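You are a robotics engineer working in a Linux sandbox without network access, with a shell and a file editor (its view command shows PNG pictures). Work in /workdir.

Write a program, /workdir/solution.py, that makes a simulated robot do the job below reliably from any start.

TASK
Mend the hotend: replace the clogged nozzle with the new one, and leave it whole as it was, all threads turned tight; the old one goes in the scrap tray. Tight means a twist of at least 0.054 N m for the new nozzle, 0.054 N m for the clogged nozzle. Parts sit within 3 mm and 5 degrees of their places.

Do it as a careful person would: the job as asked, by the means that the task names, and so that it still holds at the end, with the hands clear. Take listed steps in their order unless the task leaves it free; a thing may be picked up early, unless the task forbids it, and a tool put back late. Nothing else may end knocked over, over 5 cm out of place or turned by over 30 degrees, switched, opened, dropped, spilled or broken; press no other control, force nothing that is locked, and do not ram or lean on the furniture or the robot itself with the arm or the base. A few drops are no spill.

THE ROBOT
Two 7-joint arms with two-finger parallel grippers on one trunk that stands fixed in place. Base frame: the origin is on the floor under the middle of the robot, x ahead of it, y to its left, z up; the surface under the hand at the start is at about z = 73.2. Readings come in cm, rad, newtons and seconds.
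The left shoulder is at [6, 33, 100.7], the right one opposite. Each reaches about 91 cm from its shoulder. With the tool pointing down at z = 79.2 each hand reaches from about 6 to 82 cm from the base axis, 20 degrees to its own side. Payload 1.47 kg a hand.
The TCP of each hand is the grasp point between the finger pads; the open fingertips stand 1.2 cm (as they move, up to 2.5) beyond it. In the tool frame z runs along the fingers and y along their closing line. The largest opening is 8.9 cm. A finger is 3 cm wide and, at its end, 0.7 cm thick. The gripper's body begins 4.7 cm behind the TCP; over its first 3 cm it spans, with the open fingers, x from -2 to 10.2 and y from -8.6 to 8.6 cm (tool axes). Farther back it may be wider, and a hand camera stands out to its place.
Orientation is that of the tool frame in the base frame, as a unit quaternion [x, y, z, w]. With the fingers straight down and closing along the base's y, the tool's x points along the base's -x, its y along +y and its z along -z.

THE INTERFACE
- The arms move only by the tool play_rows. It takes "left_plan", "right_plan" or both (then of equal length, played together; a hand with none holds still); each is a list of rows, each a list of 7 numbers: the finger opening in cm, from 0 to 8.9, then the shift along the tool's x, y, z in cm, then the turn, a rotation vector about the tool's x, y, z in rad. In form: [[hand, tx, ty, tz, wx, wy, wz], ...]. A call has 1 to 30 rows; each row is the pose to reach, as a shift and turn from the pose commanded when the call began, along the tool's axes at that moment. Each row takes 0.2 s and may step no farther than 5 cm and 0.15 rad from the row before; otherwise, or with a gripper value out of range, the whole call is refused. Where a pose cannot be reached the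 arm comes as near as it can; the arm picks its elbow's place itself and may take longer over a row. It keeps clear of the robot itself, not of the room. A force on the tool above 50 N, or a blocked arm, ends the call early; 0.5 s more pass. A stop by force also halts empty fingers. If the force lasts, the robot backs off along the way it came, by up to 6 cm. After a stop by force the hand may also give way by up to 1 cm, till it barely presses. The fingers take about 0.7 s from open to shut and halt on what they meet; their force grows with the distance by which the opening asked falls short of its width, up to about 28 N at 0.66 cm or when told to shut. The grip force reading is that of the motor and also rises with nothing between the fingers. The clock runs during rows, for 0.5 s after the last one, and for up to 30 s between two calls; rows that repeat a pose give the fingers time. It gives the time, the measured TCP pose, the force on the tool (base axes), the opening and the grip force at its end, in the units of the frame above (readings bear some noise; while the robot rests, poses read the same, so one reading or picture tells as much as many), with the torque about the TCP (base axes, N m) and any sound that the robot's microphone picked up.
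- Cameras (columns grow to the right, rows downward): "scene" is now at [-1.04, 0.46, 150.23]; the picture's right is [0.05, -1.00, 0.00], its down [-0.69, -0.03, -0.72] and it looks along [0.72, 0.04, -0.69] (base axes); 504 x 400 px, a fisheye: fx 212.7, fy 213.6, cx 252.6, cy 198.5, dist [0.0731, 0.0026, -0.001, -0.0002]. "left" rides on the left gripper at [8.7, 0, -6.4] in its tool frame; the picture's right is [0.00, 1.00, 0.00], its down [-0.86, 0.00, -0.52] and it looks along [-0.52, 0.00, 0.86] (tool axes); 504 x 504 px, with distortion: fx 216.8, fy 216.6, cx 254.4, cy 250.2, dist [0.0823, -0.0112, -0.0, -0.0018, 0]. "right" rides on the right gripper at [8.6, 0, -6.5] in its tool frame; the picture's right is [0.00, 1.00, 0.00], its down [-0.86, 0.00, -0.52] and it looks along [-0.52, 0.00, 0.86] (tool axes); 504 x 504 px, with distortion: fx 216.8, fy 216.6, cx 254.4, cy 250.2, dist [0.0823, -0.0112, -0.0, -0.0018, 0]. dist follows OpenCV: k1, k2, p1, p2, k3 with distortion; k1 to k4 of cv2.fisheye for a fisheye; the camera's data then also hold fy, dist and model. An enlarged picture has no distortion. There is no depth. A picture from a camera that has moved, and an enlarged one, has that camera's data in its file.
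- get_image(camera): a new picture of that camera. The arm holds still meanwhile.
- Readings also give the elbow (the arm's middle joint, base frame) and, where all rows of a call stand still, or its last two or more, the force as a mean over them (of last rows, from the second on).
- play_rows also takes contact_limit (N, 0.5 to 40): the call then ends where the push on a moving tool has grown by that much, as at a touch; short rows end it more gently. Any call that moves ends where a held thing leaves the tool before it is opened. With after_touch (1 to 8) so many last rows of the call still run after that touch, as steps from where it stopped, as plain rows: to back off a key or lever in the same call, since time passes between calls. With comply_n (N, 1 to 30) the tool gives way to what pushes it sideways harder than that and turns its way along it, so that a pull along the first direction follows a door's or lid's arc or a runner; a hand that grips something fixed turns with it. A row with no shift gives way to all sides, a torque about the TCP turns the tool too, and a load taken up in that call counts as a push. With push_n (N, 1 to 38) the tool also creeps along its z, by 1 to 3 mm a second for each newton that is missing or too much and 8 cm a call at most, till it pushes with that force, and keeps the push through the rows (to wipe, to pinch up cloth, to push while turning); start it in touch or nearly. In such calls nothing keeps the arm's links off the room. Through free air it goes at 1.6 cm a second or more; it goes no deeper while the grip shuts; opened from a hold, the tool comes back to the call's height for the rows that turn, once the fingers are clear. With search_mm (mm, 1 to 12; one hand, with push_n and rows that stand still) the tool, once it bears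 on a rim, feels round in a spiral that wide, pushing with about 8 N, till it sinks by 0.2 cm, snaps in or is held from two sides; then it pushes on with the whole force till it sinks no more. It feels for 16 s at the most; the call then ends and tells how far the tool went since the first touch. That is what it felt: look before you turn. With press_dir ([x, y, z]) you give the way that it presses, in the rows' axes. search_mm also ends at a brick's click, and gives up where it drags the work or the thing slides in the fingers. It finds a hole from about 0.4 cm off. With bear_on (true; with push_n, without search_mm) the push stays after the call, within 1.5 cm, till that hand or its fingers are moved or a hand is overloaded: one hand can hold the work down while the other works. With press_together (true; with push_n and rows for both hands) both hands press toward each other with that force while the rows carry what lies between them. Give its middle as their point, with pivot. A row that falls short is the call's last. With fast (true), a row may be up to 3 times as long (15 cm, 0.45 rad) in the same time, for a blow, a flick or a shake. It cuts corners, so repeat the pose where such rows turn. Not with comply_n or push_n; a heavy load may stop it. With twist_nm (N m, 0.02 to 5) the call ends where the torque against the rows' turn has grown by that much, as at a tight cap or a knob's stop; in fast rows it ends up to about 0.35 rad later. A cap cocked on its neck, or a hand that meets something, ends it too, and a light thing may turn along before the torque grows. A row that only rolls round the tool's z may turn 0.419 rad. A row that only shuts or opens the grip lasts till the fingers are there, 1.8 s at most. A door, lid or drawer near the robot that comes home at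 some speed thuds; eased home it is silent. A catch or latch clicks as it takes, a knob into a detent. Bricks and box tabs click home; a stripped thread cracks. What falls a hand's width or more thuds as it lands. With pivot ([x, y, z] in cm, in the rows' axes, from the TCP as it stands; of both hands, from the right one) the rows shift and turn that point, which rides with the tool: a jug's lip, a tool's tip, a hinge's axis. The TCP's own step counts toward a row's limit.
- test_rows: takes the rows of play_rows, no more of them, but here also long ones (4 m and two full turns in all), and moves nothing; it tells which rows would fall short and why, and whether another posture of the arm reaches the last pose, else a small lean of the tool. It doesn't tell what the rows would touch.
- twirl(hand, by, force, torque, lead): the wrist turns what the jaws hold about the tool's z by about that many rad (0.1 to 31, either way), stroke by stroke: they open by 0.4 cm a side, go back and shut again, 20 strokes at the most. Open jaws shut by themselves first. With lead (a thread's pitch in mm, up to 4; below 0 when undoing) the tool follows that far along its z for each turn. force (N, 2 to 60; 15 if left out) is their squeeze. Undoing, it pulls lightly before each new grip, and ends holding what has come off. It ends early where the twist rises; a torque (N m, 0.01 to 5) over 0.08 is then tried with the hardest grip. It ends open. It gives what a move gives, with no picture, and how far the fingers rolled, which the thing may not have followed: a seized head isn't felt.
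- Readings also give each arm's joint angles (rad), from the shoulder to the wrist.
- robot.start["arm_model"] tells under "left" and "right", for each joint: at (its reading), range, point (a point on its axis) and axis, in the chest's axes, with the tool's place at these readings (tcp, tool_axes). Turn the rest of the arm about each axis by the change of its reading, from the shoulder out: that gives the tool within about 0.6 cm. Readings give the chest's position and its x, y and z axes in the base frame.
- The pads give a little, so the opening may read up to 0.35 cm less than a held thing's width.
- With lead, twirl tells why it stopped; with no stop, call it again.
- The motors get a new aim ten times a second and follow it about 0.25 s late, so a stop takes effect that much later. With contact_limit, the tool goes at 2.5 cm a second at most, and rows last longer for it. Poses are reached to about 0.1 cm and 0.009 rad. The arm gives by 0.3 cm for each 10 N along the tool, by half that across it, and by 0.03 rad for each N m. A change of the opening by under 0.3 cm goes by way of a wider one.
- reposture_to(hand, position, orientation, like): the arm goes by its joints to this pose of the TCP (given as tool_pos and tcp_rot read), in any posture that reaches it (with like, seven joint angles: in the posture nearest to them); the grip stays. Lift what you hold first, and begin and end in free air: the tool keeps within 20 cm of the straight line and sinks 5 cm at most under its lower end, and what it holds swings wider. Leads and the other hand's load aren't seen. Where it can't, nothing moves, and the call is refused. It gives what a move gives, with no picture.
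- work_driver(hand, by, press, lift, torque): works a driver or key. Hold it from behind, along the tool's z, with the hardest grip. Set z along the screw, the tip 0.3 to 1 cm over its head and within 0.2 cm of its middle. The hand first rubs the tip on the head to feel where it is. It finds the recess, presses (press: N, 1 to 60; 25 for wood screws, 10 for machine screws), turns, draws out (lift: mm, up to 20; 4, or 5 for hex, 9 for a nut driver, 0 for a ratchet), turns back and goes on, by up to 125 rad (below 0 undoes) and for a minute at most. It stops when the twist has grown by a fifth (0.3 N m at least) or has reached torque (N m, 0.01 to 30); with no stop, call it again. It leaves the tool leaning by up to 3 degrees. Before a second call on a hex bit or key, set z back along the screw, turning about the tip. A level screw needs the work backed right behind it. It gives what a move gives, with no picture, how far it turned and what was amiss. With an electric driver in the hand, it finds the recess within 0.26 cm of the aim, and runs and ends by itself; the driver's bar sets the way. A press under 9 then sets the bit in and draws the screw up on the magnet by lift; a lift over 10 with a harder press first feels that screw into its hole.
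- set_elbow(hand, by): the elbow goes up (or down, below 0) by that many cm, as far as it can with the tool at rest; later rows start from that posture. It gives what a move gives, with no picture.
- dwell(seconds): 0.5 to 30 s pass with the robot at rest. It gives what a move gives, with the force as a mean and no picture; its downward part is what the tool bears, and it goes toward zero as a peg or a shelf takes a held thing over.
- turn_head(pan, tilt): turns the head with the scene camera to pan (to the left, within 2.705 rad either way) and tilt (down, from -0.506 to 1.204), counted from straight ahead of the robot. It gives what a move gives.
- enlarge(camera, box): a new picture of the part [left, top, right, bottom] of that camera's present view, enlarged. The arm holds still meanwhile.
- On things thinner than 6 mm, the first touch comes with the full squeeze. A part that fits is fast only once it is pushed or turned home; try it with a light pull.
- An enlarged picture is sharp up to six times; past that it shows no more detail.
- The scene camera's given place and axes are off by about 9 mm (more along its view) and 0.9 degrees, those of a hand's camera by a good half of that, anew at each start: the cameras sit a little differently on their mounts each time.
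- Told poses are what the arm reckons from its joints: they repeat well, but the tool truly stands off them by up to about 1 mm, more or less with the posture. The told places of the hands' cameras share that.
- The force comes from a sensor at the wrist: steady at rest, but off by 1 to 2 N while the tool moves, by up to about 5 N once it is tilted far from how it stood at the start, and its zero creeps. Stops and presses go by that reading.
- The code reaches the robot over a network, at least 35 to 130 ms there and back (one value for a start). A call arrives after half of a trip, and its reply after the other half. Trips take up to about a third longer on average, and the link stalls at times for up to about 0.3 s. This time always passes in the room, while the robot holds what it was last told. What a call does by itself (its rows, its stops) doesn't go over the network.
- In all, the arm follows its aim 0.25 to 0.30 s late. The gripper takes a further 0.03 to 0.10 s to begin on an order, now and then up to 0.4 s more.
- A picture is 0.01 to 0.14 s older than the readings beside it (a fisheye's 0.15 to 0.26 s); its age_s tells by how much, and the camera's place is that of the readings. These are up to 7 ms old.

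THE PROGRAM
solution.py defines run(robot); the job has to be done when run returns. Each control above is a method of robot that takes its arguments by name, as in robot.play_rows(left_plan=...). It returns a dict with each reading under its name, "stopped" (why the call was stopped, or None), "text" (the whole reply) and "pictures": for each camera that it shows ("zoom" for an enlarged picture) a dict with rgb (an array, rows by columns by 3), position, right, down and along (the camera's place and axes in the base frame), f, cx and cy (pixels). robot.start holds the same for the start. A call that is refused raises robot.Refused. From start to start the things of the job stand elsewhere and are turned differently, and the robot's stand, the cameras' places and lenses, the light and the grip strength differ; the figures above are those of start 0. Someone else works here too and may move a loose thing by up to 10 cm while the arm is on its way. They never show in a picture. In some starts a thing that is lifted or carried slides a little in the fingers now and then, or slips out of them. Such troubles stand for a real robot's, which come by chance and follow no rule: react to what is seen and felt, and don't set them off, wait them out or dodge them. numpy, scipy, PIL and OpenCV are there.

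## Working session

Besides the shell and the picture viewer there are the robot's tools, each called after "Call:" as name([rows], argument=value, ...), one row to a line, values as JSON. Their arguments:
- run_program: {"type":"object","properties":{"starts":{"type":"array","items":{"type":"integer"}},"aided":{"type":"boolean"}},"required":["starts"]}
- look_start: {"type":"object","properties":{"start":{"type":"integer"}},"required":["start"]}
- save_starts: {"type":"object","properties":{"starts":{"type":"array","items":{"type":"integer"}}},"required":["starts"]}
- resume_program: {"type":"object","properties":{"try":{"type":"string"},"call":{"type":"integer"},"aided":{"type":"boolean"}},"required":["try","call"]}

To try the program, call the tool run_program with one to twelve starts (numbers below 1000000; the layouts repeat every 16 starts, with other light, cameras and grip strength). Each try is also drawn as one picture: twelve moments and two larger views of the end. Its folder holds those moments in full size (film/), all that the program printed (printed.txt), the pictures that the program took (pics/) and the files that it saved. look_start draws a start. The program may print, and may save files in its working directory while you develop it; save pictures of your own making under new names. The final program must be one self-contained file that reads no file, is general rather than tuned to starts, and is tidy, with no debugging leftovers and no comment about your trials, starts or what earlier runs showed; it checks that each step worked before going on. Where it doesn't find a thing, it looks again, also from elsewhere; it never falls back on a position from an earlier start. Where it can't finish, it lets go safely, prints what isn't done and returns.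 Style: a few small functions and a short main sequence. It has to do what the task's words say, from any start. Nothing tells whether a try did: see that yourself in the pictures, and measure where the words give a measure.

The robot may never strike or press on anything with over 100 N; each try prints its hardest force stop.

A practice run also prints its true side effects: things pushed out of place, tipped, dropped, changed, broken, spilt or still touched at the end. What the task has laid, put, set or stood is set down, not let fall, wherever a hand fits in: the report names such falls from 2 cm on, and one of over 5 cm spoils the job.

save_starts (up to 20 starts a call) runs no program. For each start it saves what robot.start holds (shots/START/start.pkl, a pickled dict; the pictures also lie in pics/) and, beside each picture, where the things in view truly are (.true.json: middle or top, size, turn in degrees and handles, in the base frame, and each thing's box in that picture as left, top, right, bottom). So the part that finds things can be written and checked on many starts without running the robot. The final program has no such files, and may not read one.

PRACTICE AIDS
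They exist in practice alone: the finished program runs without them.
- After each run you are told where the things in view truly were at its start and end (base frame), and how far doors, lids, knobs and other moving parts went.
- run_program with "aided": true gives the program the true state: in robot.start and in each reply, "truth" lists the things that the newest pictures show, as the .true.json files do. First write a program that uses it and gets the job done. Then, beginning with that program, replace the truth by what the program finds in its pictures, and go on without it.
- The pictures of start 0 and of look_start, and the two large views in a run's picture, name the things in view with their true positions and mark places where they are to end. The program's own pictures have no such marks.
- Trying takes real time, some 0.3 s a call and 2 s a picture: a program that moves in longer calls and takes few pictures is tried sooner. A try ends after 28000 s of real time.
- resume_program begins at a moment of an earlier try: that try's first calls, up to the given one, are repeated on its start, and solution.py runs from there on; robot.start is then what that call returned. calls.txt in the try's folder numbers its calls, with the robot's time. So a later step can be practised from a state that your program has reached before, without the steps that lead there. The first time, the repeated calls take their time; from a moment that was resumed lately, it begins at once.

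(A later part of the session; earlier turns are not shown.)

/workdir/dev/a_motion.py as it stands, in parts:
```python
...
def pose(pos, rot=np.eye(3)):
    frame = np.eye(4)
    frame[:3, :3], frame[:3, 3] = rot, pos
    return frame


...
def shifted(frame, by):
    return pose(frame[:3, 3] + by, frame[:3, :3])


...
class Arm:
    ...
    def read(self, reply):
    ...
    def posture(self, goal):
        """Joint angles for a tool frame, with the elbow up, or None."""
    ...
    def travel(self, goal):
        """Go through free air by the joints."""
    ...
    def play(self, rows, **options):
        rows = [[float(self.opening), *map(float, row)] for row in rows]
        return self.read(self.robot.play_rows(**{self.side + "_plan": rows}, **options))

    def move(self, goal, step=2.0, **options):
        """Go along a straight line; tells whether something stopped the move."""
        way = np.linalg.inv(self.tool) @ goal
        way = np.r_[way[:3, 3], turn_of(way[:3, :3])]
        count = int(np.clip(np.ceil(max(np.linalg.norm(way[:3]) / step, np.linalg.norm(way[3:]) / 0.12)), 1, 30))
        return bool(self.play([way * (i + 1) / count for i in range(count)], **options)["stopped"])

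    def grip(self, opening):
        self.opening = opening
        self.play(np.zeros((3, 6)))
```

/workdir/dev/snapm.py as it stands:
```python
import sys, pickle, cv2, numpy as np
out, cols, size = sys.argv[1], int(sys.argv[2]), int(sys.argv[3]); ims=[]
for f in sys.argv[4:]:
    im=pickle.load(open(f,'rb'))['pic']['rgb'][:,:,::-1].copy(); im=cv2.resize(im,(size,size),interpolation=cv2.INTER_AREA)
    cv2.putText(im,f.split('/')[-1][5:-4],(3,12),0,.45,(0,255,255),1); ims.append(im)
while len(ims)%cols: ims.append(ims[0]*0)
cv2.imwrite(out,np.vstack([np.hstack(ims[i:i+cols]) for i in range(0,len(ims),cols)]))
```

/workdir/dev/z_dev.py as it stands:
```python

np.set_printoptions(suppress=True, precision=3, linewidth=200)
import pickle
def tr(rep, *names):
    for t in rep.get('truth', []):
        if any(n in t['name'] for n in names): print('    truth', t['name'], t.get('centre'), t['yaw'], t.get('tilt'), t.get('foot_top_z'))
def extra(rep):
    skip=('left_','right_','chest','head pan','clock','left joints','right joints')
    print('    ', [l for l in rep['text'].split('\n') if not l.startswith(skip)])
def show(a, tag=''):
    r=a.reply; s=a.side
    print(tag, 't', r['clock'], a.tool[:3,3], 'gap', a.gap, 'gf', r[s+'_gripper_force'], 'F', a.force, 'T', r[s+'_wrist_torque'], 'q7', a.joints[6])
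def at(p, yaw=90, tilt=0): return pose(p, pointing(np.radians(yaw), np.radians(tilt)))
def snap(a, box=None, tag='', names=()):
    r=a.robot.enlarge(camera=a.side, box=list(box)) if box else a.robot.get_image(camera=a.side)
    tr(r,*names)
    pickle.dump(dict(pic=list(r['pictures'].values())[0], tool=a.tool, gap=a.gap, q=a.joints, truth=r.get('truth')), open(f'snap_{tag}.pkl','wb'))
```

View /tmp/a.png

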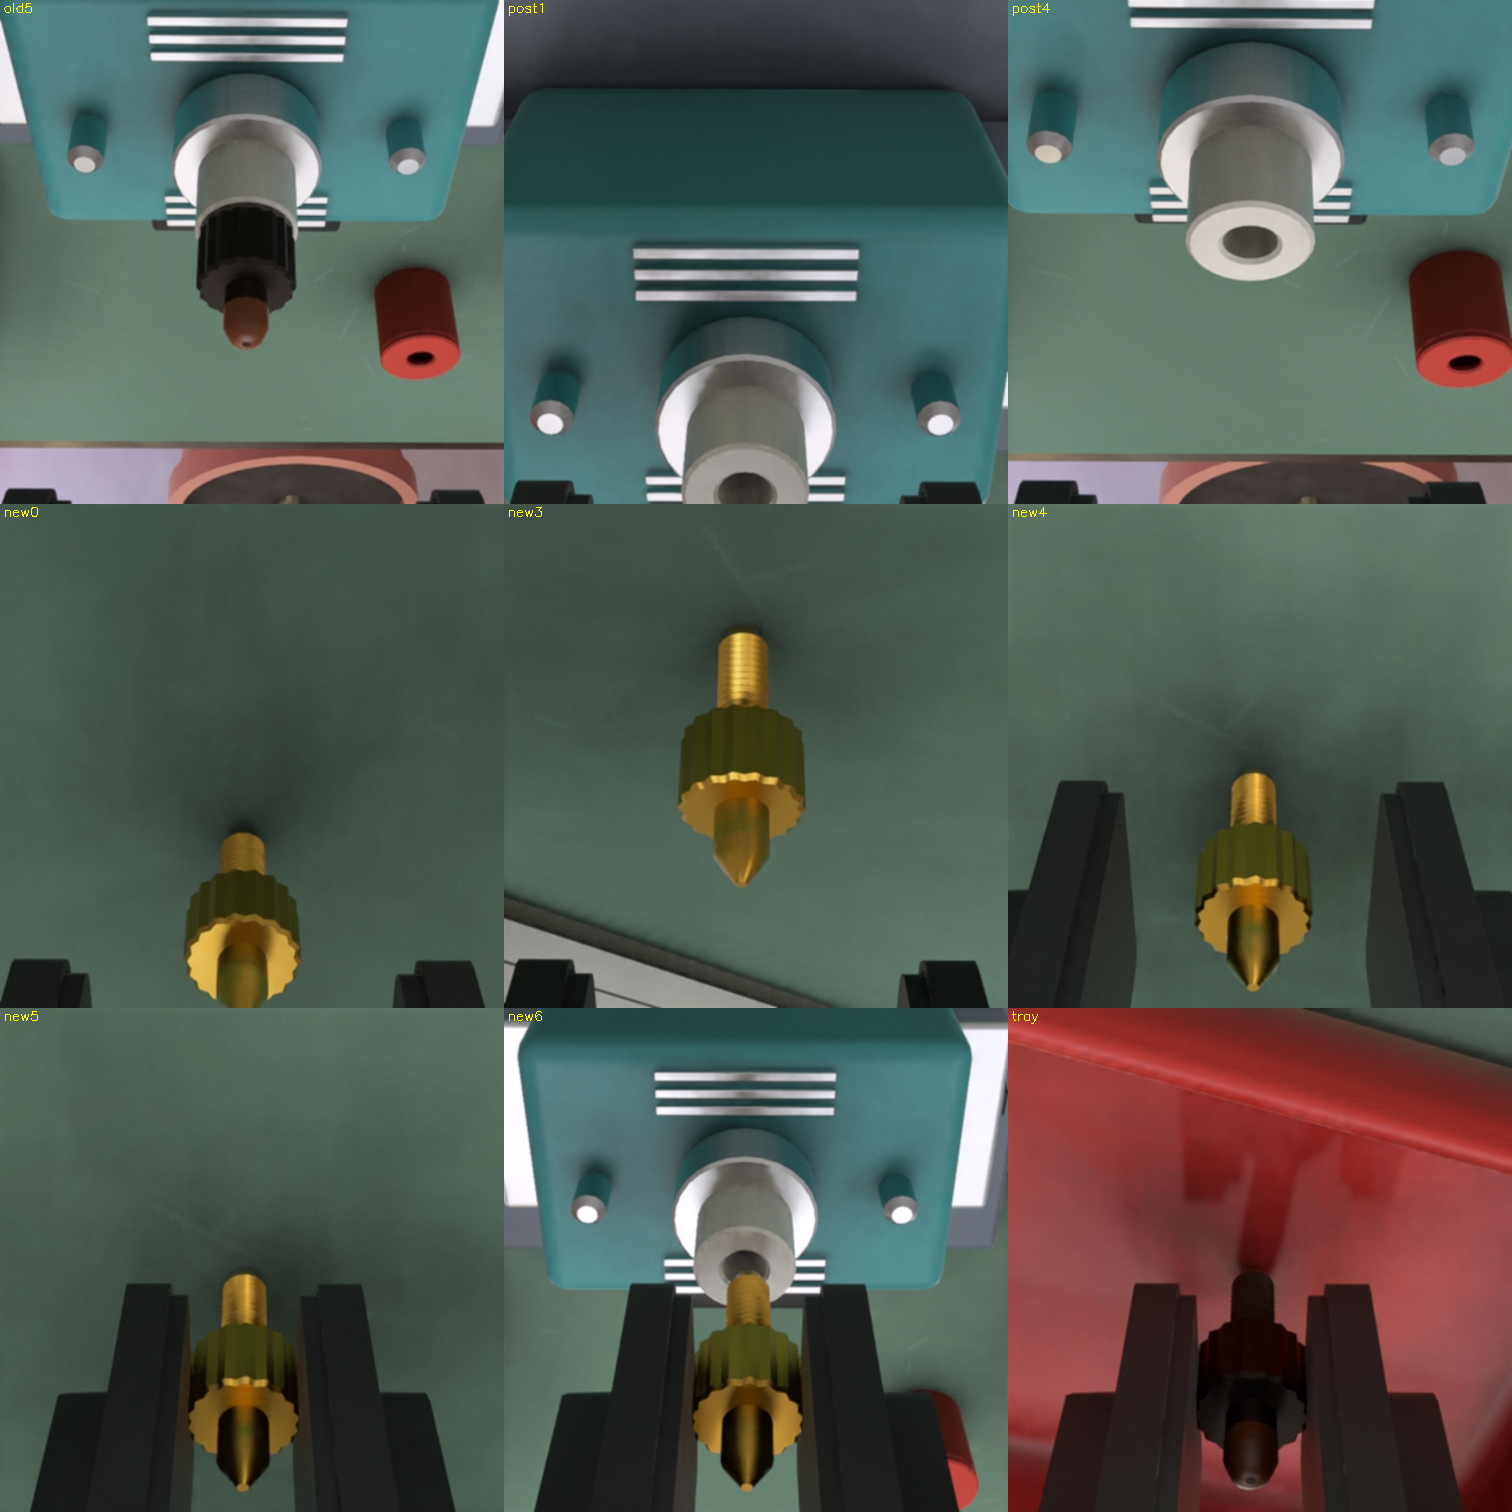

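```bash
cd /workdir; tail -n 1 runs/010_start1/calls.txt; cat > dev/m.py <<'E'
def run(robot):
    L = Arm(robot,'left'); L.opening=.7
    B=(194,220,314,340)
    for dx,dy in [(0,0),(.06,0),(.12,0),(.2,0),(-.12,0),(0,.12),(0,.2),(0,-.12),(0,0)]:
        L.move(at([59+dx,2.56+dy,85.6]))
        show(L,f'--- {dx} {dy}')
        L.move(at([59+dx,2.56+dy,83.4]),step=.1,contact_limit=4); show(L,'   in'); tr(L.reply,'new')
        if L.tool[2,3]>84.6:
            L.play(np.zeros((3,6)),push_n=8,search_mm=4); show(L,'   search'); extra(L.reply); tr(L.reply,'new')
        T=L.tool.copy()
        L.move(shifted(L.tool,Z*(85.6-L.tool[2,3])),step=.5)
    L.move(T,step=.2,contact_limit=4); snap(L,B,'in',['new'])
    for i in range(3):
        r=L.read(robot.twirl(hand='left',by=30,force=30,lead=1,torque=.08)); show(L,'tw'); extra(r); snap(L,B,f'tw{i}',['new'])
E
cat dev/a_motion.py dev/z_dev.py dev/m.py > solution.py
```

```text
123 249.9 s enlarge
```

Call:
resume_program(try="010_start1", call=123, aided=true)

```text
start 1: the program ran to its end; ended at 363 s after 39 calls; force stops 0; side effects: none; picture: runs/011_start1/film.png
truly, at the start (base frame, cm): new nozzle middle [47.6, -9.0, 74.9], turned -52.0 degrees; heater cover middle [59.0, 2.5, 81.0], turned -180.0 degrees; fan duct middle [59.0, 2.5, 80.8], turned -180.0 degrees; clogged nozzle middle [59.0, 2.5, 81.2], turned 180.0 degrees; scrap top [72.0, 11.0, 73.6], turned 163.0 degrees; hotend leaflet middle [62.6, -28.7, 86.5], turned 171.0 degrees; scrap tray middle [72.0, 11.0, 74.6], turned 163.0 degrees
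truly, at the end (base frame, cm): new nozzle middle [57.7, -11.5, 73.9], turned 132.0 degrees; heater cover middle [54.1, 13.9, 74.4], turned -180.0 degrees; fan duct middle [46.0, 11.9, 75.1], turned 180.0 degrees; clogged nozzle middle [71.0, 10.8, 75.3], turned -1.0 degrees; scrap top [72.0, 11.0, 73.6], turned 163.0 degrees; scrap tray middle [72.0, 11.0, 74.6], turned 163.0 degrees; hotend leaflet middle [62.6, -28.7, 86.5], turned 171.0 degrees; terminal plug middle [98.2, 1.7, 75.0], turned 180.0 degrees
02, 0.01] q7 -1.045
   in t 289.7 [58.99  2.58 84.06] gap 1.41 gf 18.6 F [ 1.1 -3.6 -0.7] T [-0.1, -0.06, 0.0] q7 -1.042
    truth new nozzle [59.0, 2.5, 81.5] 127.0 0 [79.7, 83.2]
--- 0 0.2 t 292.0 [58.98  2.73 85.65] gap 1.41 gf 18.9 F [ 0.1  0.2 -0.3] T [-0.04, 0.0, 0.0] q7 -1.04
   in t 296.1 [59.    2.61 84.11] gap 1.41 gf 19.5 F [ 0.2 -1.6  0.2] T [-0.02, 0.02, 0.0] q7 -1.038
    truth new nozzle [59.0, 2.5, 81.5] 126.0 0 [79.7, 83.2]
--- 0 -0.12 t 298.1 [59.07  2.37 85.65] gap 1.41 gf 18.5 F [0.4 0.1 0.4] T [-0.01, 0.05, 0.0] q7 -1.033
   in t 299.8 [59.06  2.38 85.35] gap 1.41 gf 18.5 F [0.  0.2 0.7] T [-0.02, 0.0, 0.01] q7 -1.033
    truth new nozzle [59.0, 2.2, 82.7] 126.0 1 [81.0, 84.5]
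   search t 317.7 [59.09  2.9  83.9 ] gap 1.37 gf 18.4 F [ 0.7 -0.3  0.9] T [0.0, -0.01, 0.01] q7 -1.045
     ['the left tool went since the first touch: [0.0, 0.54, -1.46]', 'stopped in row 3 (left hand): it sank and bears again, or is held from two sides; the commanded pose is now the measured one']
    truth new nozzle [59.0, 2.7, 81.7] 126.0 12 [79.8, 83.6]
--- 0 0 t 319.9 [58.96  2.62 85.51] gap 1.37 gf 19.1 F [0.1 0.  0. ] T [-0.01, 0.02, -0.02] q7 -1.025
   in t 322.5 [58.99  2.58 84.88] gap 1.37 gf 18.7 F [ 0.3 -0.2  0.7] T [0.01, 0.0, 0.01] q7 -1.025
    truth new nozzle [59.0, 2.4, 82.7] 126.0 12 [80.8, 84.6]
   search t 334.1 [59.2   1.99 83.54] gap 1.37 gf 18.4 F [ 0.4 -1.2  0.6] T [0.01, 0.03, 0.01] q7 -1.04
     ['the left tool went since the first touch: [0.2, -0.56, -1.36]', 'stopped in row 3 (left hand): it sank and bears again, or is held from two sides; the commanded pose is now the measured one']
    truth new nozzle [59.2, 1.8, 81.5] 126.0 27 [79.5, 83.5]
    truth new nozzle [59.2, 1.8, 81.5] 126.0 27 [79.5, 83.5]
tw t 358.2 [58.68  2.   83.43] gap 0.0 gf 23.2 F [ 0.3 -0.6  1.7] T [-0.03, 0.03, 0.0] q7 -0.04
     ['fingers rolled: 2.094', 'strokes: 2', 'stopped: the grip shut on nothing']
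    truth new nozzle [57.7, -11.5, 73.9] 132.0 90 [72.9, 74.9]
tw t 360.5 [58.68  2.01 83.43] gap 0.0 gf 22.5 F [ 0.1 -0.5  1.2] T [-0.02, 0.03, 0.0] q7 -0.04
     ['fingers rolled: 0.0', 'strokes: 0', 'stopped: the jaws are shut, and hold nothing']
    truth new nozzle [57.7, -11.5, 73.9] 132.0 90 [72.9, 74.9]
tw t 362.7 [58.68  2.01 83.43] gap 0.0 gf 22.1 F [-0.1 -0.5  1.4] T [-0.02, 0.01, 0.0] q7 -0.04
     ['fingers rolled: 0.0', 'strokes: 0', 'stopped: the jaws are shut, and hold nothing']
    truth new nozzle [57.7, -11.5, 73.9] 132.0 90 [72.9, 74.9]
```

```bash
cd /workdir; cut -c1-150 runs/011_start1/printed.txt | head -22;  python3 dev/snapm.py /tmp/a.png 2 400 runs/011_start1/snap_{in,tw0}.pkl
```

```text
--- 0 0 t 250.8 [58.98  2.58 85.63] gap 1.41 gf 19.2 F [ 0.1 -0.1  0. ] T [0.01, 0.01, 0.0] q7 -1.04
   in t 255.5 [59.    2.52 83.99] gap 1.41 gf 18.7 F [-0.1  0.1  0.5] T [0.0, -0.01, 0.01] q7 -1.047
    truth new nozzle [59.0, 2.5, 81.5] 128.0 0 [79.7, 83.2]
--- 0.06 0 t 257.8 [59.01  2.54 85.61] gap 1.41 gf 18.9 F [ 0.   0.1 -0.2] T [-0.01, 0.0, 0.0] q7 -1.047
   in t 262.0 [59.03  2.56 84.02] gap 1.41 gf 18.7 F [-0.4  0.   0.5] T [0.02, 0.0, 0.0] q7 -1.052
    truth new nozzle [59.0, 2.5, 81.5] 128.0 0 [79.7, 83.2]
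--- 0.12 0 t 264.3 [59.08  2.55 85.57] gap 1.41 gf 18.9 F [-0.1  0.1  0. ] T [-0.02, -0.03, -0.01] q7 -1.051
   in t 266.6 [59.12  2.54 85.16] gap 1.41 gf 18.8 F [-0.5  0.1  0.5] T [-0.01, 0.02, -0.01] q7 -1.044
    truth new nozzle [59.1, 2.5, 82.6] 128.0 0 [80.9, 84.4]
   search t 269.4 [59.01  2.53 83.99] gap 1.41 gf 18.6 F [-0.3 -0.2  0.6] T [0.01, -0.01, 0.01] q7 -1.037
     ['the left tool went since the first touch: [-0.1, 0.03, -1.11]', 'stopped in row 3 (left hand): it sank and bears again, or is held from two sid
    truth new nozzle [59.0, 2.5, 81.5] 128.0 0 [79.7, 83.2]
--- 0.2 0 t 271.6 [59.21  2.55 85.58] gap 1.41 gf 19.0 F [ 0.1 -0.2  0.1] T [0.02, 0.01, 0.0] q7 -1.047
   in t 273.7 [59.17  2.54 85.21] gap 1.41 gf 18.9 F [-0.4  0.   0.6] T [0.01, 0.02, -0.01] q7 -1.047
    truth new nozzle [59.2, 2.5, 82.7] 127.0 0 [80.9, 84.4]
   search t 277.1 [59.01  2.55 83.99] gap 1.41 gf 18.6 F [ 0.3 -0.3  1.1] T [0.01, 0.0, 0.01] q7 -1.044
     ['the left tool went since the first touch: [-0.18, 0.05, -1.18]', 'stopped in row 3 (left hand): it sank and bears again, or is held from two si
    truth new nozzle [59.0, 2.5, 81.5] 127.0 0 [79.7, 83.2]
--- -0.12 0 t 279.4 [58.82  2.55 85.57] gap 1.41 gf 18.9 F [ 0.  -0.1  0.1] T [0.01, 0.0, 0.0] q7 -1.044
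   in t 283.4 [58.99  2.55 84.03] gap 1.41 gf 19.5 F [ 4.4 -1.5 -1.3] T [-0.03, -0.12, -0.01] q7 -1.037
    truth new nozzle [59.0, 2.5, 81.5] 127.0 0 [79.7, 83.2]
--- 0 0.12 t 285.7 [59.    2.67 85.56] gap 1.41 gf 18.6 F [-0.1  0.  -0.1] T [-0.01, -0.02, 0.01] q7 -1.045
```

View /tmp/a.png

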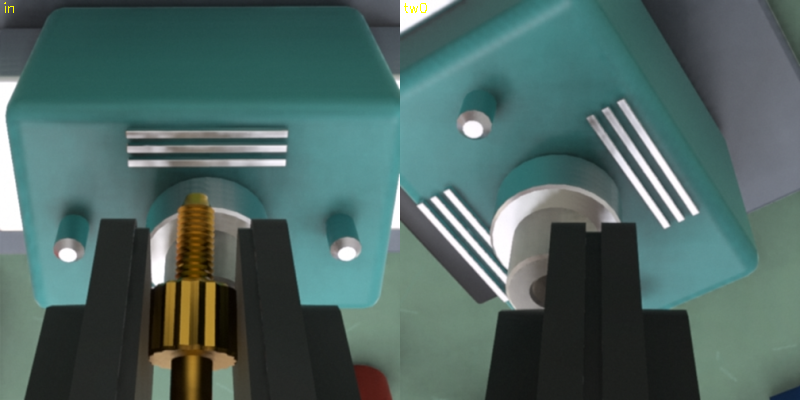

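```bash
cd /workdir; cat > dev/m.py <<'E'
def run(robot):
    L = Arm(robot,'left'); L.opening=.7
    B=(194,220,314,340); show(L)
    for i in range(3):
        r=L.read(robot.twirl(hand='left',by=30,force=30,lead=1,torque=.08)); show(L,'tw'); extra(r); snap(L,B,f'tw{i}',['new'])
        if 'stopped' in r['text']: break
    L.opening=2.4; L.move(shifted(L.tool,3*Z)); L.travel(at([59,2.5,87],180)); L.move(at([59,2.5,83.6],180)); L.grip(0); show(L,'grip')
    for i in range(8):
        L.play([[0,0,0,0,0,.03]]*3); show(L,'twist'); tr(L.reply,'new')
        if abs(L.reply['left_wrist_torque'][2])>.11: break
    L.grip(3); show(L,'open')
    L.move(shifted(L.tool,4*Z))
    L.travel(at([54.06,13.97,88])); L.grip(4); L.move(at([54.06,13.97,76.62])); L.grip(1.7); show(L,'cover')
    L.move(at([54.06,13.97,88])); L.travel(at([59,2.52,88])); snap(L,B,'c0',['cover'])
    for dx,dy in [(.15,0),(.3,0),(0,.15),(0,.3),(0,0)]:
        L.move(at([59+dx,2.54+dy,87]))
        show(L,f'--- {dx} {dy}')
        L.move(at([59+dx,2.54+dy,84.5]),step=.15,contact_limit=3); show(L,'   in'); 
        if L.tool[2,3]<84.6: L.move(at([59+dx,2.54+dy,82.5]),step=.1,contact_limit=3); show(L,'   in'); 
        tr(L.reply,'cover')
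        if dx or dy: L.move(shifted(L.tool,Z*(87-L.tool[2,3])),step=.5)
    L.move(shifted(L.tool,-Z*.8),step=.05,contact_limit=10); show(L,'   push'); extra(L.reply); tr(L.reply,'cover')
    L.grip(4); L.move(shifted(L.tool,Z*5));  tr(L.reply,'cover')
    L.travel(at([46,11.97,88])); L.grip(8.9); L.move(at([46,11.97,77.05])); L.grip(5.5); show(L,'duct')
    L.move(at([46,11.97,89])); L.travel(at([59,2.52,89])); snap(L,(144,170,364,390),'d0',['duct'])
    for dx,dy in [(.12,0),(.25,0),(0,.12),(0,.25),(0,0)]:
        L.move(at([59+dx,2.54+dy,84]))
        show(L,f'--- {dx} {dy}')
        L.move(at([59+dx,2.54+dy,82]),step=.1,contact_limit=4); show(L,'   in'); tr(L.reply,'duct')
        if dx or dy: L.move(shifted(L.tool,Z*(84-L.tool[2,3])),step=.5)
    L.move(shifted(L.tool,-Z*1),step=.05,contact_limit=15); show(L,'   push'); extra(L.reply); tr(L.reply,'duct')
    L.grip(8.9); L.move(shifted(L.tool,Z*8));  tr(L.reply,'duct','cover','new')
E
cat dev/a_motion.py dev/z_dev.py dev/m.py > solution.py
```

```text
(no output)
```

Call:
resume_program(try="011_start1", call=125, aided=true)

```text
start 1: the program ran to its end; ended at 443 s after 62 calls; force stops 0; side effects: none; picture: runs/012_start1/film.png
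truly, at the start (base frame, cm): new nozzle middle [47.6, -9.0, 74.9], turned -52.0 degrees; heater cover middle [59.0, 2.5, 81.0], turned -180.0 degrees; fan duct middle [59.0, 2.5, 80.8], turned -180.0 degrees; clogged nozzle middle [59.0, 2.5, 81.2], turned 180.0 degrees; scrap top [72.0, 11.0, 73.6], turned 163.0 degrees; hotend leaflet middle [62.6, -28.7, 86.5], turned 171.0 degrees; scrap tray middle [72.0, 11.0, 74.6], turned 163.0 degrees
truly, at the end (base frame, cm): new nozzle middle [59.0, 2.5, 81.2], turned 128.0 degrees; heater cover middle [59.0, 2.5, 81.2], turned -179.0 degrees; fan duct middle [59.0, 2.5, 80.8], turned 180.0 degrees; clogged nozzle middle [71.0, 10.8, 75.3], turned -1.0 degrees; scrap top [72.0, 11.0, 73.6], turned 163.0 degrees; scrap tray middle [72.0, 11.0, 74.6], turned 163.0 degrees; hotend leaflet middle [62.6, -28.7, 86.5], turned 171.0 degrees; terminal plug middle [98.2, 1.7, 75.0], turned 180.0 degrees
 0.02, -0.01] q7 -1.056
   in t 392.1 [59.01  2.54 84.51] gap 2.24 gf 16.6 F [0.1 0.1 0.3] T [-0.03, 0.02, 0.0] q7 -1.04
   in t 393.7 [58.99  2.53 84.36] gap 2.24 gf 17.0 F [0.1 0.2 0.2] T [-0.01, 0.02, 0.0] q7 -1.038
    truth heater cover [59.0, 2.4, 82.2] -180.0 0 [80.9, 83.4]
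   push t 397.5 [58.98  2.53 83.53] gap 2.24 gf 16.8 F [0.3 0.1 0.5] T [-0.01, 0.04, 0.01] q7 -1.038
     []
    truth heater cover [59.0, 2.5, 81.4] -180.0 0 [80.1, 82.6]
    truth heater cover [59.0, 2.5, 81.2] -180.0 0 [79.9, 82.4]
duct t 407.0 [45.86 11.94 77.01] gap 6.61 gf 27.9 F [0.2 0.1 0.6] T [-0.02, 0.02, 0.0] q7 -1.075
    truth fan duct [59.0, 2.5, 87.2] -180.0 0 [85.2, 89.1]
--- 0.12 0 t 411.8 [59.11  2.54 84.  ] gap 6.61 gf 28.5 F [0.2 0.2 0.5] T [-0.05, 0.03, 0.0] q7 -1.047
   in t 414.7 [59.09  2.56 83.18] gap 6.61 gf 27.4 F [-0.1  0.   0.4] T [-0.03, 0.07, 0.01] q7 -1.047
    truth fan duct [59.1, 2.6, 81.4] -180.0 0 [79.4, 83.3]
--- 0.25 0 t 416.6 [59.2   2.48 84.02] gap 6.61 gf 27.6 F [ 0.  -0.2  0.2] T [0.04, -0.01, 0.02] q7 -1.056
   in t 419.7 [59.15  2.47 83.22] gap 6.61 gf 28.1 F [-0.5  0.   0.6] T [0.0, 0.03, 0.01] q7 -1.056
    truth fan duct [59.1, 2.5, 81.4] 180.0 0 [79.4, 83.3]
--- 0 0.12 t 421.6 [58.9   2.64 83.93] gap 6.61 gf 27.6 F [0.4 0.  0.1] T [0.01, 0.05, 0.0] q7 -1.051
   in t 424.8 [59.01  2.52 83.08] gap 6.61 gf 27.8 F [ 0.1 -1.1 -0.1] T [-0.02, 0.04, 0.0] q7 -1.047
    truth fan duct [59.0, 2.5, 81.2] -180.0 0 [79.3, 83.2]
--- 0 0.25 t 426.7 [58.99  2.85 84.05] gap 6.61 gf 28.2 F [ 0.2 -0.1  0.3] T [0.03, 0.01, 0.02] q7 -1.051
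   in t 429.9 [59.05  2.63 83.22] gap 6.61 gf 27.9 F [ 0.6 -2.   1.4] T [-0.08, 0.07, 0.01] q7 -1.052
    truth fan duct [59.0, 2.6, 81.4] 180.0 1 [79.4, 83.3]
--- 0 0 t 431.7 [59.    2.55 84.  ] gap 6.61 gf 27.8 F [0.1 0.1 0.3] T [-0.01, 0.01, 0.0] q7 -1.051
   in t 435.9 [59.02  2.48 82.59] gap 6.61 gf 27.9 F [ 0.5 -0.9  0.1] T [0.1, 0.04, 0.01] q7 -1.038
    truth fan duct [59.0, 2.5, 80.8] 180.0 0 [78.8, 82.7]
   push t 440.2 [59.02  2.48 82.59] gap 6.61 gf 27.7 F [ 0.4 -0.3  1. ] T [0.1, -0.02, 0.0] q7 -1.04
     ["stopped in row 19 (left hand): the force on the tool changed by as much as was asked; the commanded pose now lies on the row's line, as far along as the tool got"]
    truth fan duct [59.0, 2.5, 80.8] -180.0 0 [78.8, 82.7]
    truth new nozzle [59.0, 2.5, 81.2] 128.0 0 [79.4, 82.9]
    truth heater cover [59.0, 2.5, 81.2] -179.0 0 [79.9, 82.4]
    truth fan duct [59.0, 2.5, 80.8] 180.0 0 [78.8, 82.7]
```

```bash
cd /workdir; cut -c1-220 runs/012_start1/printed.txt | sed 's/ q7 .*//' | head -48
```

```text
 t 255.5 [59.01  2.55 83.98] gap 1.41 gf 18.5 F [-0.1  0.1  0.5] T [0.0, -0.01, 0.01]
tw t 316.7 [59.02  2.5  83.6 ] gap 2.17 gf 0.0 F [ 0.  -0.1  0.3] T [0.01, 0.0, 0.01]
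     ['fingers rolled: 17.802', 'strokes: 7']
    truth new nozzle [59.0, 2.5, 81.2] -171.0 0 [79.4, 82.9]
tw t 338.6 [59.02  2.51 83.59] gap 2.17 gf 0.1 F [0.1 0.  0.2] T [0.0, 0.01, 0.0]
     ['fingers rolled: 0.698', 'strokes: 2', 'stopped: the twist at the wrist rose to the torque asked for']
    truth new nozzle [59.0, 2.5, 81.2] 131.0 0 [79.4, 82.9]
grip t 344.1 [58.97  2.54 83.54] gap 1.41 gf 27.6 F [-0.5  2.6  0.5] T [0.04, -0.02, 0.0]
twist t 345.3 [58.97  2.54 83.54] gap 1.41 gf 28.0 F [-0.3  2.8  0.6] T [-0.03, 0.04, 0.08]
    truth new nozzle [59.0, 2.5, 81.2] 129.0 0 [79.4, 82.9]
twist t 346.6 [58.97  2.54 83.54] gap 1.41 gf 28.2 F [-0.2  2.6  0.6] T [0.02, 0.04, 0.12]
    truth new nozzle [59.0, 2.5, 81.2] 128.0 0 [79.4, 82.9]
open t 348.0 [58.97  2.45 83.54] gap 2.96 gf 0.1 F [0.2 0.1 0.2] T [-0.01, 0.02, -0.01]
cover t 356.7 [54.04 14.   76.67] gap 2.24 gf 16.2 F [0.3 0.  0.3] T [0.0, 0.04, 0.01]
    truth heater cover [58.9, 2.4, 85.8] -180.0 1 [84.6, 87.1]
--- 0.15 0 t 360.8 [59.22  2.49 87.02] gap 2.24 gf 16.6 F [0.1 0.1 0.5] T [-0.03, 0.01, 0.0]
   in t 364.0 [59.19  2.48 85.44] gap 2.24 gf 16.2 F [ 0.3 -0.3  0.8] T [0.01, 0.01, 0.01]
    truth heater cover [59.2, 2.4, 83.3] -180.0 0 [82.0, 84.5]
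--- 0.3 0 t 366.3 [59.27  2.58 87.  ] gap 2.24 gf 16.4 F [-0.1  0.1  0.5] T [-0.02, -0.03, 0.01]
   in t 369.5 [59.36  2.56 85.44] gap 2.24 gf 16.1 F [0.5 0.  0.8] T [-0.02, 0.05, 0.0]
    truth heater cover [59.3, 2.5, 83.3] 180.0 1 [82.0, 84.5]
--- 0 0.15 t 371.8 [59.03  2.71 86.99] gap 2.24 gf 16.6 F [0.1 0.1 0.4] T [0.0, 0.0, 0.0]
   in t 375.8 [58.99  2.68 84.48] gap 2.24 gf 16.1 F [ 0.2 -0.3  0.3] T [0.01, 0.01, 0.0]
   in t 379.5 [59.01  2.59 83.23] gap 2.24 gf 16.8 F [ 1.  -0.7 -1.4] T [0.0, -0.07, 0.01]
    truth heater cover [59.0, 2.5, 81.0] 180.0 0 [79.8, 82.3]
--- 0 0.3 t 382.6 [58.97  2.75 86.87] gap 2.24 gf 16.4 F [ 0.1 -0.2  0.7] T [0.02, 0.0, 0.0]
   in t 385.8 [58.99  2.84 85.44] gap 2.24 gf 16.5 F [0.2 0.1 0.7] T [-0.05, 0.01, 0.01]
    truth heater cover [59.0, 2.8, 83.3] -180.0 0 [82.0, 84.5]
--- 0 0 t 388.1 [59.06  2.59 86.92] gap 2.24 gf 16.9 F [0.2 0.2 0.3] T [-0.04, 0.02, -0.01]
   in t 392.1 [59.01  2.54 84.51] gap 2.24 gf 16.6 F [0.1 0.1 0.3] T [-0.03, 0.02, 0.0]
   in t 393.7 [58.99  2.53 84.36] gap 2.24 gf 17.0 F [0.1 0.2 0.2] T [-0.01, 0.02, 0.0]
    truth heater cover [59.0, 2.4, 82.2] -180.0 0 [80.9, 83.4]
   push t 397.5 [58.98  2.53 83.53] gap 2.24 gf 16.8 F [0.3 0.1 0.5] T [-0.01, 0.04, 0.01]
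     []
    truth heater cover [59.0, 2.5, 81.4] -180.0 0 [80.1, 82.6]
    truth heater cover [59.0, 2.5, 81.2] -180.0 0 [79.9, 82.4]
duct t 407.0 [45.86 11.94 77.01] gap 6.61 gf 27.9 F [0.2 0.1 0.6] T [-0.02, 0.02, 0.0]
    truth fan duct [59.0, 2.5, 87.2] -180.0 0 [85.2, 89.1]
--- 0.12 0 t 411.8 [59.11  2.54 84.  ] gap 6.61 gf 28.5 F [0.2 0.2 0.5] T [-0.05, 0.03, 0.0]
   in t 414.7 [59.09  2.56 83.18] gap 6.61 gf 27.4 F [-0.1  0.   0.4] T [-0.03, 0.07, 0.01]
    truth fan duct [59.1, 2.6, 81.4] -180.0 0 [79.4, 83.3]
--- 0.25 0 t 416.6 [59.2   2.48 84.02] gap 6.61 gf 27.6 F [ 0.  -0.2  0.2] T [0.04, -0.01, 0.02]
   in t 419.7 [59.15  2.47 83.22] gap 6.61 gf 28.1 F [-0.5  0.   0.6] T [0.0, 0.03, 0.01]
    truth fan duct [59.1, 2.5, 81.4] 180.0 0 [79.4, 83.3]
--- 0 0.12 t 421.6 [58.9   2.64 83.93] gap 6.61 gf 27.6 F [0.4 0.  0.1] T [0.01, 0.05, 0.0]
   in t 424.8 [59.01  2.52 83.08] gap 6.61 gf 27.8 F [ 0.1 -1.1 -0.1] T [-0.02, 0.04, 0.0]
    truth fan duct [59.0, 2.5, 81.2] -180.0 0 [79.3, 83.2]
--- 0 0.25 t 426.7 [58.99  2.85 84.05] gap 6.61 gf 28.2 F [ 0.2 -0.1  0.3] T [0.03, 0.01, 0.02]
```

```bash
cd /workdir; cat > dev/m.py <<'E'
def run(robot):
    T={t['name']:t for t in robot.start['truth']}
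    arms=[Arm(robot,s) for s in ('left','right')]
    for a in arms:
        a.move(pose([44,a.tool[1,3]*.9,122],a.tool[:3,:3]),step=4); a.move(pose([45,np.sign(a.shoulder[1])*21,128],a.tool[:3,:3]),step=4); extra(a.reply)
    for a in arms:
        snap(a,None,'wide_'+a.side)
        snap(a,(100,60,400,360) if a.side=='right' else (50,60,350,360),'over_'+a.side)
    H=np.array(T['fan duct']['centre']); H[2]=82.7
    a=arms[0] if H[1]>-10 else arms[1]
    y0=np.degrees(np.arctan2(*(H-a.shoulder)[1::-1]))+180
    for i,(yaw,tilt,dz,dx) in enumerate([(-135,0,4,0),(-45,0,4,0),(45,0,4,0),(135,0,4,0),(90,20,6,0),(-90,20,6,0),(-90,0,8,-4)]):
        g=at(H+[0,0,dz],y0+yaw,tilt); g=shifted(g,g[:3,0]*dx)
        if a.posture(g) is None: print('no',i); continue
        a.travel(g); extra(a.reply)
        snap(a,(164,160,344,340) if not dx else (164,190,344,370),f'cal{i}')
    N=np.array(T['new nozzle']['centre'])
    print(a.reply['clock'])
E
cat dev/a_motion.py dev/z_dev.py dev/m.py > solution.py
```

```text
(no output)
```

Call:
run_program(starts=[0,2,3,4,7,9,10,11,12,14,15,24], aided=true)

```text
start 0: the program ran to its end; ended at 23 s after 22 calls; force stops 0; side effects: none; picture: runs/013_start0/film.png
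truly, at the start (base frame, cm): new nozzle middle [47.7, -7.2, 73.9], turned 66.0 degrees; heater cover middle [59.0, -2.5, 81.0], turned -180.0 degrees; fan duct middle [59.0, -2.5, 80.8], turned -180.0 degrees; clogged nozzle middle [59.0, -2.5, 81.2], turned -180.0 degrees; scrap top [74.3, -1.4, 73.6], turned -148.0 degrees; hotend leaflet middle [65.7, -33.2, 86.5], turned -178.0 degrees
truly, at the end (base frame, cm): new nozzle middle [47.7, -7.2, 73.9], turned 66.0 degrees; heater cover middle [59.0, -2.5, 81.0], turned -180.0 degrees; fan duct middle [59.0, -2.5, 80.8], turned -180.0 degrees; clogged nozzle middle [59.0, -2.5, 81.2], turned -180.0 degrees; scrap top [74.3, -1.4, 73.6], turned -148.0 degrees; scrap tray middle [74.3, -1.4, 74.6], turned -148.0 degrees; hotend leaflet middle [65.7, -33.2, 86.5], turned -178.0 degrees; terminal plug middle [98.2, -3.3, 75.0], turned -180.0 degrees
     []
     []
     []
     []
     []
     []
     []
     []
     []
23.3

start 2: the program ran to its end; ended at 28 s after 22 calls; force stops 0; side effects: none; picture: runs/013_start2/film.png
truly, at the start (base frame, cm): new nozzle middle [79.4, -21.3, 74.9], turned -131.0 degrees; heater cover middle [72.5, -16.0, 81.0], turned -90.0 degrees; fan duct middle [72.5, -16.0, 80.8], turned -90.0 degrees; scrap top [63.0, 2.6, 73.6], turned -78.0 degrees; scrap tray middle [63.0, 2.6, 74.6], turned -78.0 degrees
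truly, at the end (base frame, cm): new nozzle middle [79.4, -21.3, 74.9], turned -131.0 degrees; heater cover middle [72.5, -16.0, 81.0], turned -90.0 degrees; fan duct middle [72.5, -16.0, 80.8], turned -90.0 degrees; clogged nozzle middle [72.5, -16.0, 81.2], turned -90.0 degrees; scrap top [63.0, 2.6, 73.6], turned -78.0 degrees; scrap tray middle [63.0, 2.6, 74.6], turned -78.0 degrees; hotend leaflet middle [96.5, -21.2, 86.5], turned -104.0 degrees; terminal plug middle [73.4, 23.2, 75.0], turned -90.0 degrees; flat fuse middle [68.3, 26.0, 75.0], turned 0.0 degrees; terminal plug middle [73.4, 29.0, 74.9], turned -90.0 degrees; fan bridge middle [79.1, 29.0, 75.8], turned -90.0 degrees
     []
     []
     []
     []
     []
     []
     []
     []
     []
27.5

start 3: the program ran to its end; ended at 26 s after 22 calls; force stops 0; side effects: none; picture: runs/013_start3/film.png
truly, at the start (base frame, cm): new nozzle middle [79.9, -35.2, 74.9], turned 117.0 degrees; heater cover middle [72.5, -26.0, 81.0], turned -90.0 degrees; fan duct middle [72.5, -26.0, 80.8], turned -90.0 degrees; scrap top [66.3, -3.8, 73.6], turned -81.0 degrees; flat fuse middle [68.3, 16.0, 75.0], turned 0.0 degrees; scrap tray middle [66.3, -3.8, 74.6], turned -81.0 degrees; flat fuse middle [68.3, 22.0, 75.0], turned 0.0 degrees; terminal plug middle [73.3, 13.2, 75.0], turned -90.0 degrees; terminal plug middle [73.3, 19.0, 74.9], turned -90.0 degrees; terminal plug middle [73.3, 24.8, 74.9], turned -90.0 degrees
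truly, at the end (base frame, cm): new nozzle middle [79.9, -35.2, 74.9], turned 117.0 degrees; heater cover middle [72.5, -26.0, 81.0], turned -90.0 degrees; fan duct middle [72.5, -26.0, 80.8], turned -90.0 degrees; clogged nozzle middle [72.5, -26.0, 81.2], turned -90.0 degrees; scrap top [66.3, -3.8, 73.6], turned -81.0 degrees; scrap tray middle [66.3, -3.8, 74.6], turned -81.0 degrees; hotend leaflet middle [96.5, -34.1, 86.5], turned -96.0 degrees; terminal plug middle [73.3, 13.2, 75.0], turned -90.0 degrees; flat fuse middle [68.3, 16.0, 75.0], turned 0.0 degrees; fan bridge middle [79.1, 19.0, 75.8], turned -90.0 degrees; terminal plug middle [73.3, 19.0, 74.9], turned -90.0 degrees
     []
     []
     []
     []
     []
     []
     []
     []
     []
25.7

start 4: the program ran to its end; ended at 25 s after 22 calls; force stops 0; side effects: none; picture: runs/013_start4/film.png
truly, at the start (base frame, cm): new nozzle middle [38.7, 3.7, 75.3], turned 101.0 degrees; heater cover middle [59.0, 2.5, 81.0], turned -180.0 degrees; fan duct middle [59.0, 2.5, 80.8], turned -180.0 degrees; clogged nozzle middle [59.0, 2.5, 81.2], turned 180.0 degrees; scrap top [74.9, 11.0, 73.6], turned -179.0 degrees; hotend leaflet middle [69.5, -26.6, 86.5], turned -173.0 degrees
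truly, at the end (base frame, cm): new nozzle middle [38.7, 3.7, 75.3], turned 101.0 degrees; heater cover middle [59.0, 2.5, 81.0], turned -180.0 degrees; fan duct middle [59.0, 2.5, 80.8], turned -180.0 degrees; clogged nozzle middle [59.0, 2.5, 81.2], turned 180.0 degrees; scrap top [74.9, 11.0, 73.6], turned -179.0 degrees; scrap tray middle [74.9, 11.0, 74.6], turned -179.0 degrees; hotend leaflet middle [69.5, -26.6, 86.5], turned -173.0 degrees; terminal plug middle [98.2, 1.7, 75.0], turned 180.0 degrees; flat fuse middle [101.0, 6.7, 75.0], turned -90.0 degrees
     []
     []
     []
     []
     []
     []
     []
     []
     []
24.7

start 7: the program ran to its end; ended at 23 s after 22 calls; force stops 0; side effects: none; picture: runs/013_start7/film.png
truly, at the start (base frame, cm): new nozzle middle [53.2, 14.9, 74.9], turned -121.0 degrees; heater cover middle [59.0, 2.5, 81.0], turned -180.0 degrees; fan duct middle [59.0, 2.5, 80.8], turned -180.0 degrees; clogged nozzle middle [59.0, 2.5, 81.2], turned 180.0 degrees; scrap top [72.3, 10.3, 73.6], turned -147.0 degrees; hotend leaflet middle [63.7, -18.7, 86.5], turned -176.0 degrees
truly, at the end (base frame, cm): new nozzle middle [53.2, 14.9, 74.9], turned -121.0 degrees; heater cover middle [59.0, 2.5, 81.0], turned -180.0 degrees; fan duct middle [59.0, 2.5, 80.8], turned -180.0 degrees; clogged nozzle middle [59.0, 2.5, 81.2], turned 180.0 degrees; scrap top [72.3, 10.3, 73.6], turned -147.0 degrees; scrap tray middle [72.3, 10.3, 74.6], turned -147.0 degrees; hotend leaflet middle [63.7, -18.7, 86.5], turned -176.0 degrees; terminal plug middle [98.2, 1.7, 75.0], turned 180.0 degrees; flat fuse middle [101.0, 6.7, 75.0], turned -90.0 degrees
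     []
     []
     []
     []
     []
     []
     []
     []
     []
22.6

start 9: the program ran to its end; ended at 22 s after 22 calls; force stops 0; side effects: none; picture: runs/013_start9/film.png
truly, at the start (base frame, cm): new nozzle middle [50.9, 2.1, 75.3], turned -98.0 degrees; heater cover middle [59.0, 2.5, 81.0], turned -180.0 degrees; fan duct middle [59.0, 2.5, 80.8], turned -180.0 degrees; clogged nozzle middle [59.0, 2.5, 81.2], turned -180.0 degrees; scrap top [79.5, 0.0, 73.6], turned -167.0 degrees; hotend leaflet middle [58.6, -20.4, 86.5], turned -173.0 degrees
truly, at the end (base frame, cm): new nozzle middle [50.9, 2.1, 75.3], turned -98.0 degrees; heater cover middle [59.0, 2.5, 81.0], turned -180.0 degrees; fan duct middle [59.0, 2.5, 80.8], turned -180.0 degrees; clogged nozzle middle [59.0, 2.5, 81.2], turned -180.0 degrees; scrap top [79.5, 0.0, 73.6], turned -167.0 degrees; scrap tray middle [79.5, 0.0, 74.6], turned -167.0 degrees; hotend leaflet middle [58.6, -20.4, 86.5], turned -173.0 degrees; terminal plug middle [98.2, 1.7, 75.0], turned -180.0 degrees
     []
     []
     []
     []
     []
     []
     []
     []
     []
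22.4

start 10: the program ran to its end; ended at 23 s after 22 calls; force stops 0; side effects: none; picture: runs/013_start10/film.png
truly, at the start (base frame, cm): new nozzle middle [32.5, 0.6, 73.9], turned 82.0 degrees; heater cover middle [59.0, 2.5, 81.0], turned -180.0 degrees; fan duct middle [59.0, 2.5, 80.8], turned -180.0 degrees; clogged nozzle middle [59.0, 2.5, 81.2], turned 180.0 degrees; scrap top [81.3, 4.1, 73.6], turned 176.0 degrees; hotend leaflet middle [71.3, -18.7, 86.5], turned 173.0 degrees
truly, at the end (base frame, cm): new nozzle middle [32.5, 0.6, 73.9], turned 82.0 degrees; heater cover middle [59.0, 2.5, 81.0], turned -180.0 degrees; fan duct middle [59.0, 2.5, 80.8], turned -180.0 degrees; clogged nozzle middle [59.0, 2.5, 81.2], turned 180.0 degrees; scrap top [81.3, 4.1, 73.6], turned 176.0 degrees; scrap tray middle [81.3, 4.1, 74.6], turned 176.0 degrees; hotend leaflet middle [71.3, -18.7, 86.5], turned 173.0 degrees; terminal plug middle [98.2, 1.7, 75.0], turned 180.0 degrees; flat fuse middle [101.0, 6.7, 75.0], turned -90.0 degrees
     []
     []
     []
     []
     []
     []
     []
     []
     []
23.1

start 11: the program ran to its end; ended at 24 s after 22 calls; force stops 0; side effects: none; picture: runs/013_start11/film.png
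truly, at the start (base frame, cm): new nozzle middle [64.3, -1.0, 74.9], turned 27.0 degrees; heater cover middle [54.0, 2.5, 81.0], turned -180.0 degrees; fan duct middle [54.0, 2.5, 80.8], turned -180.0 degrees; clogged nozzle middle [54.0, 2.5, 81.2], turned 180.0 degrees; scrap top [65.4, 12.8, 73.6], turned -168.0 degrees; hotend leaflet middle [57.9, -22.2, 86.5], turned -179.0 degrees; scrap tray middle [65.4, 12.8, 74.6], turned -168.0 degrees
truly, at the end (base frame, cm): new nozzle middle [64.3, -1.0, 74.9], turned 27.0 degrees; heater cover middle [54.0, 2.5, 81.0], turned -180.0 degrees; fan duct middle [54.0, 2.5, 80.8], turned -180.0 degrees; scrap top [65.4, 12.8, 73.6], turned -168.0 degrees; scrap tray middle [65.4, 12.8, 74.6], turned -168.0 degrees; hotend leaflet middle [57.9, -22.2, 86.5], turned -179.0 degrees; terminal plug middle [93.2, 1.7, 75.0], turned 180.0 degrees; flat fuse middle [96.0, 6.7, 75.0], turned -90.0 degrees
     []
     []
     []
     []
     []
     []
     []
     []
     []
23.5

start 12: the program ran to its end; ended at 23 s after 22 calls; force stops 0; side effects: none; picture: runs/013_start12/film.png
truly, at the start (base frame, cm): new nozzle middle [70.6, 10.4, 74.9], turned 133.0 degrees; heater cover middle [59.0, 2.5, 81.0], turned -180.0 degrees; fan duct middle [59.0, 2.5, 80.8], turned -180.0 degrees; clogged nozzle middle [59.0, 2.5, 81.2], turned -180.0 degrees; scrap top [71.3, -11.4, 73.6], turned -174.0 degrees; hotend leaflet middle [67.6, -28.5, 86.5], turned -180.0 degrees
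truly, at the end (base frame, cm): new nozzle middle [70.6, 10.4, 74.9], turned 133.0 degrees; heater cover middle [59.0, 2.5, 81.0], turned -180.0 degrees; fan duct middle [59.0, 2.5, 80.8], turned -180.0 degrees; clogged nozzle middle [59.0, 2.5, 81.2], turned -180.0 degrees; scrap top [71.3, -11.4, 73.6], turned -174.0 degrees; scrap tray middle [71.3, -11.4, 74.6], turned -174.0 degrees; hotend leaflet middle [67.6, -28.5, 86.5], turned -180.0 degrees; terminal plug middle [98.2, 1.7, 75.0], turned -180.0 degrees
     []
     []
     []
     []
     []
     []
     []
     []
     []
23.1

start 14: the program ran to its end; ended at 24 s after 22 calls; force stops 0; side effects: none; picture: runs/013_start14/film.png
truly, at the start (base frame, cm): new nozzle middle [47.7, 10.6, 74.9], turned 149.0 degrees; heater cover middle [59.0, 2.5, 81.0], turned -180.0 degrees; fan duct middle [59.0, 2.5, 80.8], turned -180.0 degrees; scrap top [81.2, 2.0, 73.6], turned -148.0 degrees; hotend leaflet middle [56.0, -24.5, 86.5], turned -169.0 degrees
truly, at the end (base frame, cm): new nozzle middle [47.7, 10.6, 74.9], turned 149.0 degrees; heater cover middle [59.0, 2.5, 81.0], turned -180.0 degrees; fan duct middle [59.0, 2.5, 80.8], turned -180.0 degrees; clogged nozzle middle [59.0, 2.5, 81.2], turned -180.0 degrees; scrap top [81.2, 2.0, 73.6], turned -148.0 degrees; scrap tray middle [81.2, 2.0, 74.6], turned -148.0 degrees; hotend leaflet middle [56.0, -24.5, 86.5], turned -169.0 degrees; terminal plug middle [98.2, 1.7, 75.0], turned -180.0 degrees
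     []
     []
     []
     []
     []
     []
     []
     []
     []
24.3

start 15: the program ran to its end; ended at 23 s after 22 calls; force stops 0; side effects: none; picture: runs/013_start15/film.png
truly, at the start (base frame, cm): new nozzle middle [46.6, -8.7, 74.9], turned 159.0 degrees; heater cover middle [59.0, 2.5, 81.0], turned -180.0 degrees; fan duct middle [59.0, 2.5, 80.8], turned -180.0 degrees; clogged nozzle middle [59.0, 2.5, 81.2], turned -180.0 degrees; scrap top [73.9, 6.8, 73.6], turned -171.0 degrees; hotend leaflet middle [64.7, -25.7, 86.5], turned 165.0 degrees
truly, at the end (base frame, cm): new nozzle middle [46.6, -8.7, 74.9], turned 159.0 degrees; heater cover middle [59.0, 2.5, 81.0], turned -180.0 degrees; fan duct middle [59.0, 2.5, 80.8], turned -180.0 degrees; clogged nozzle middle [59.0, 2.5, 81.2], turned -180.0 degrees; scrap top [73.9, 6.8, 73.6], turned -171.0 degrees; scrap tray middle [73.9, 6.8, 74.6], turned -171.0 degrees; hotend leaflet middle [64.7, -25.7, 86.5], turned 165.0 degrees; terminal plug middle [98.2, 1.7, 75.0], turned -180.0 degrees; flat fuse middle [101.0, 6.7, 75.0], turned -90.0 degrees
     []
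     []
     []
     []
     []
     []
     []
     []
     []
23.0

start 24: the program ran to its end; ended at 23 s after 22 calls; force stops 0; side effects: none; picture: runs/013_start24/film.png
truly, at the start (base frame, cm): new nozzle middle [49.2, 5.1, 74.9], turned -44.0 degrees; heater cover middle [59.0, -2.5, 81.0], turned -180.0 degrees; fan duct middle [59.0, -2.5, 80.8], turned -180.0 degrees; clogged nozzle middle [59.0, -2.5, 81.2], turned -180.0 degrees; scrap top [79.1, 1.9, 73.6], turned 145.0 degrees; hotend leaflet middle [65.9, -23.4, 86.5], turned 176.0 degrees
truly, at the end (base frame, cm): new nozzle middle [49.2, 5.1, 74.9], turned -44.0 degrees; heater cover middle [59.0, -2.5, 81.0], turned -180.0 degrees; fan duct middle [59.0, -2.5, 80.8], turned -180.0 degrees; clogged nozzle middle [59.0, -2.5, 81.2], turned -180.0 degrees; scrap top [79.1, 1.9, 73.6], turned 145.0 degrees; scrap tray middle [79.1, 1.9, 74.6], turned 145.0 degrees; hotend leaflet middle [65.9, -23.4, 86.5], turned 176.0 degrees; terminal plug middle [98.2, -3.3, 75.0], turned -180.0 degrees
     []
     []
     []
     []
     []
     []
     []
     []
     []
22.7
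```

```bash
cd /workdir; python3 dev/snapm.py /tmp/a.png 4 400 runs/013_start{2,3,9,11}/snap_wide_{left,right}.pkl runs/013_start{4,10}/snap_over_{left,right}.pkl; python3 -c "
import json
a=json.load(open('runs/013_start2/pics/000_left.json'));print(a)
a=json.load(open('runs/013_start9/pics/000_left.json'));print(a)"
```

```text
{'position': [29.08, 10.65, 115.03], 'right': [-0.0017, 1.0, -0.0005], 'down': [0.8553, 0.0018, 0.5181], 'along': [0.5181, 0.0004, -0.8553], 'f': 216.8, 'cx': 254.4, 'cy': 250.2, 'fy': 216.6, 'dist': [0.0823, -0.0112, -0.0, -0.0018, 0], 'model': 'radial', 'age_s': 0.041}
{'position': [34.01, 18.01, 110.25], 'right': [-0.0028, 1.0, -0.0028], 'down': [0.857, 0.0038, 0.5155], 'along': [0.5155, -0.001, -0.857], 'f': 216.8, 'cx': 254.4, 'cy': 250.2, 'fy': 216.6, 'dist': [0.0823, -0.0112, -0.0, -0.0018, 0], 'model': 'radial', 'age_s': 0.044}
```

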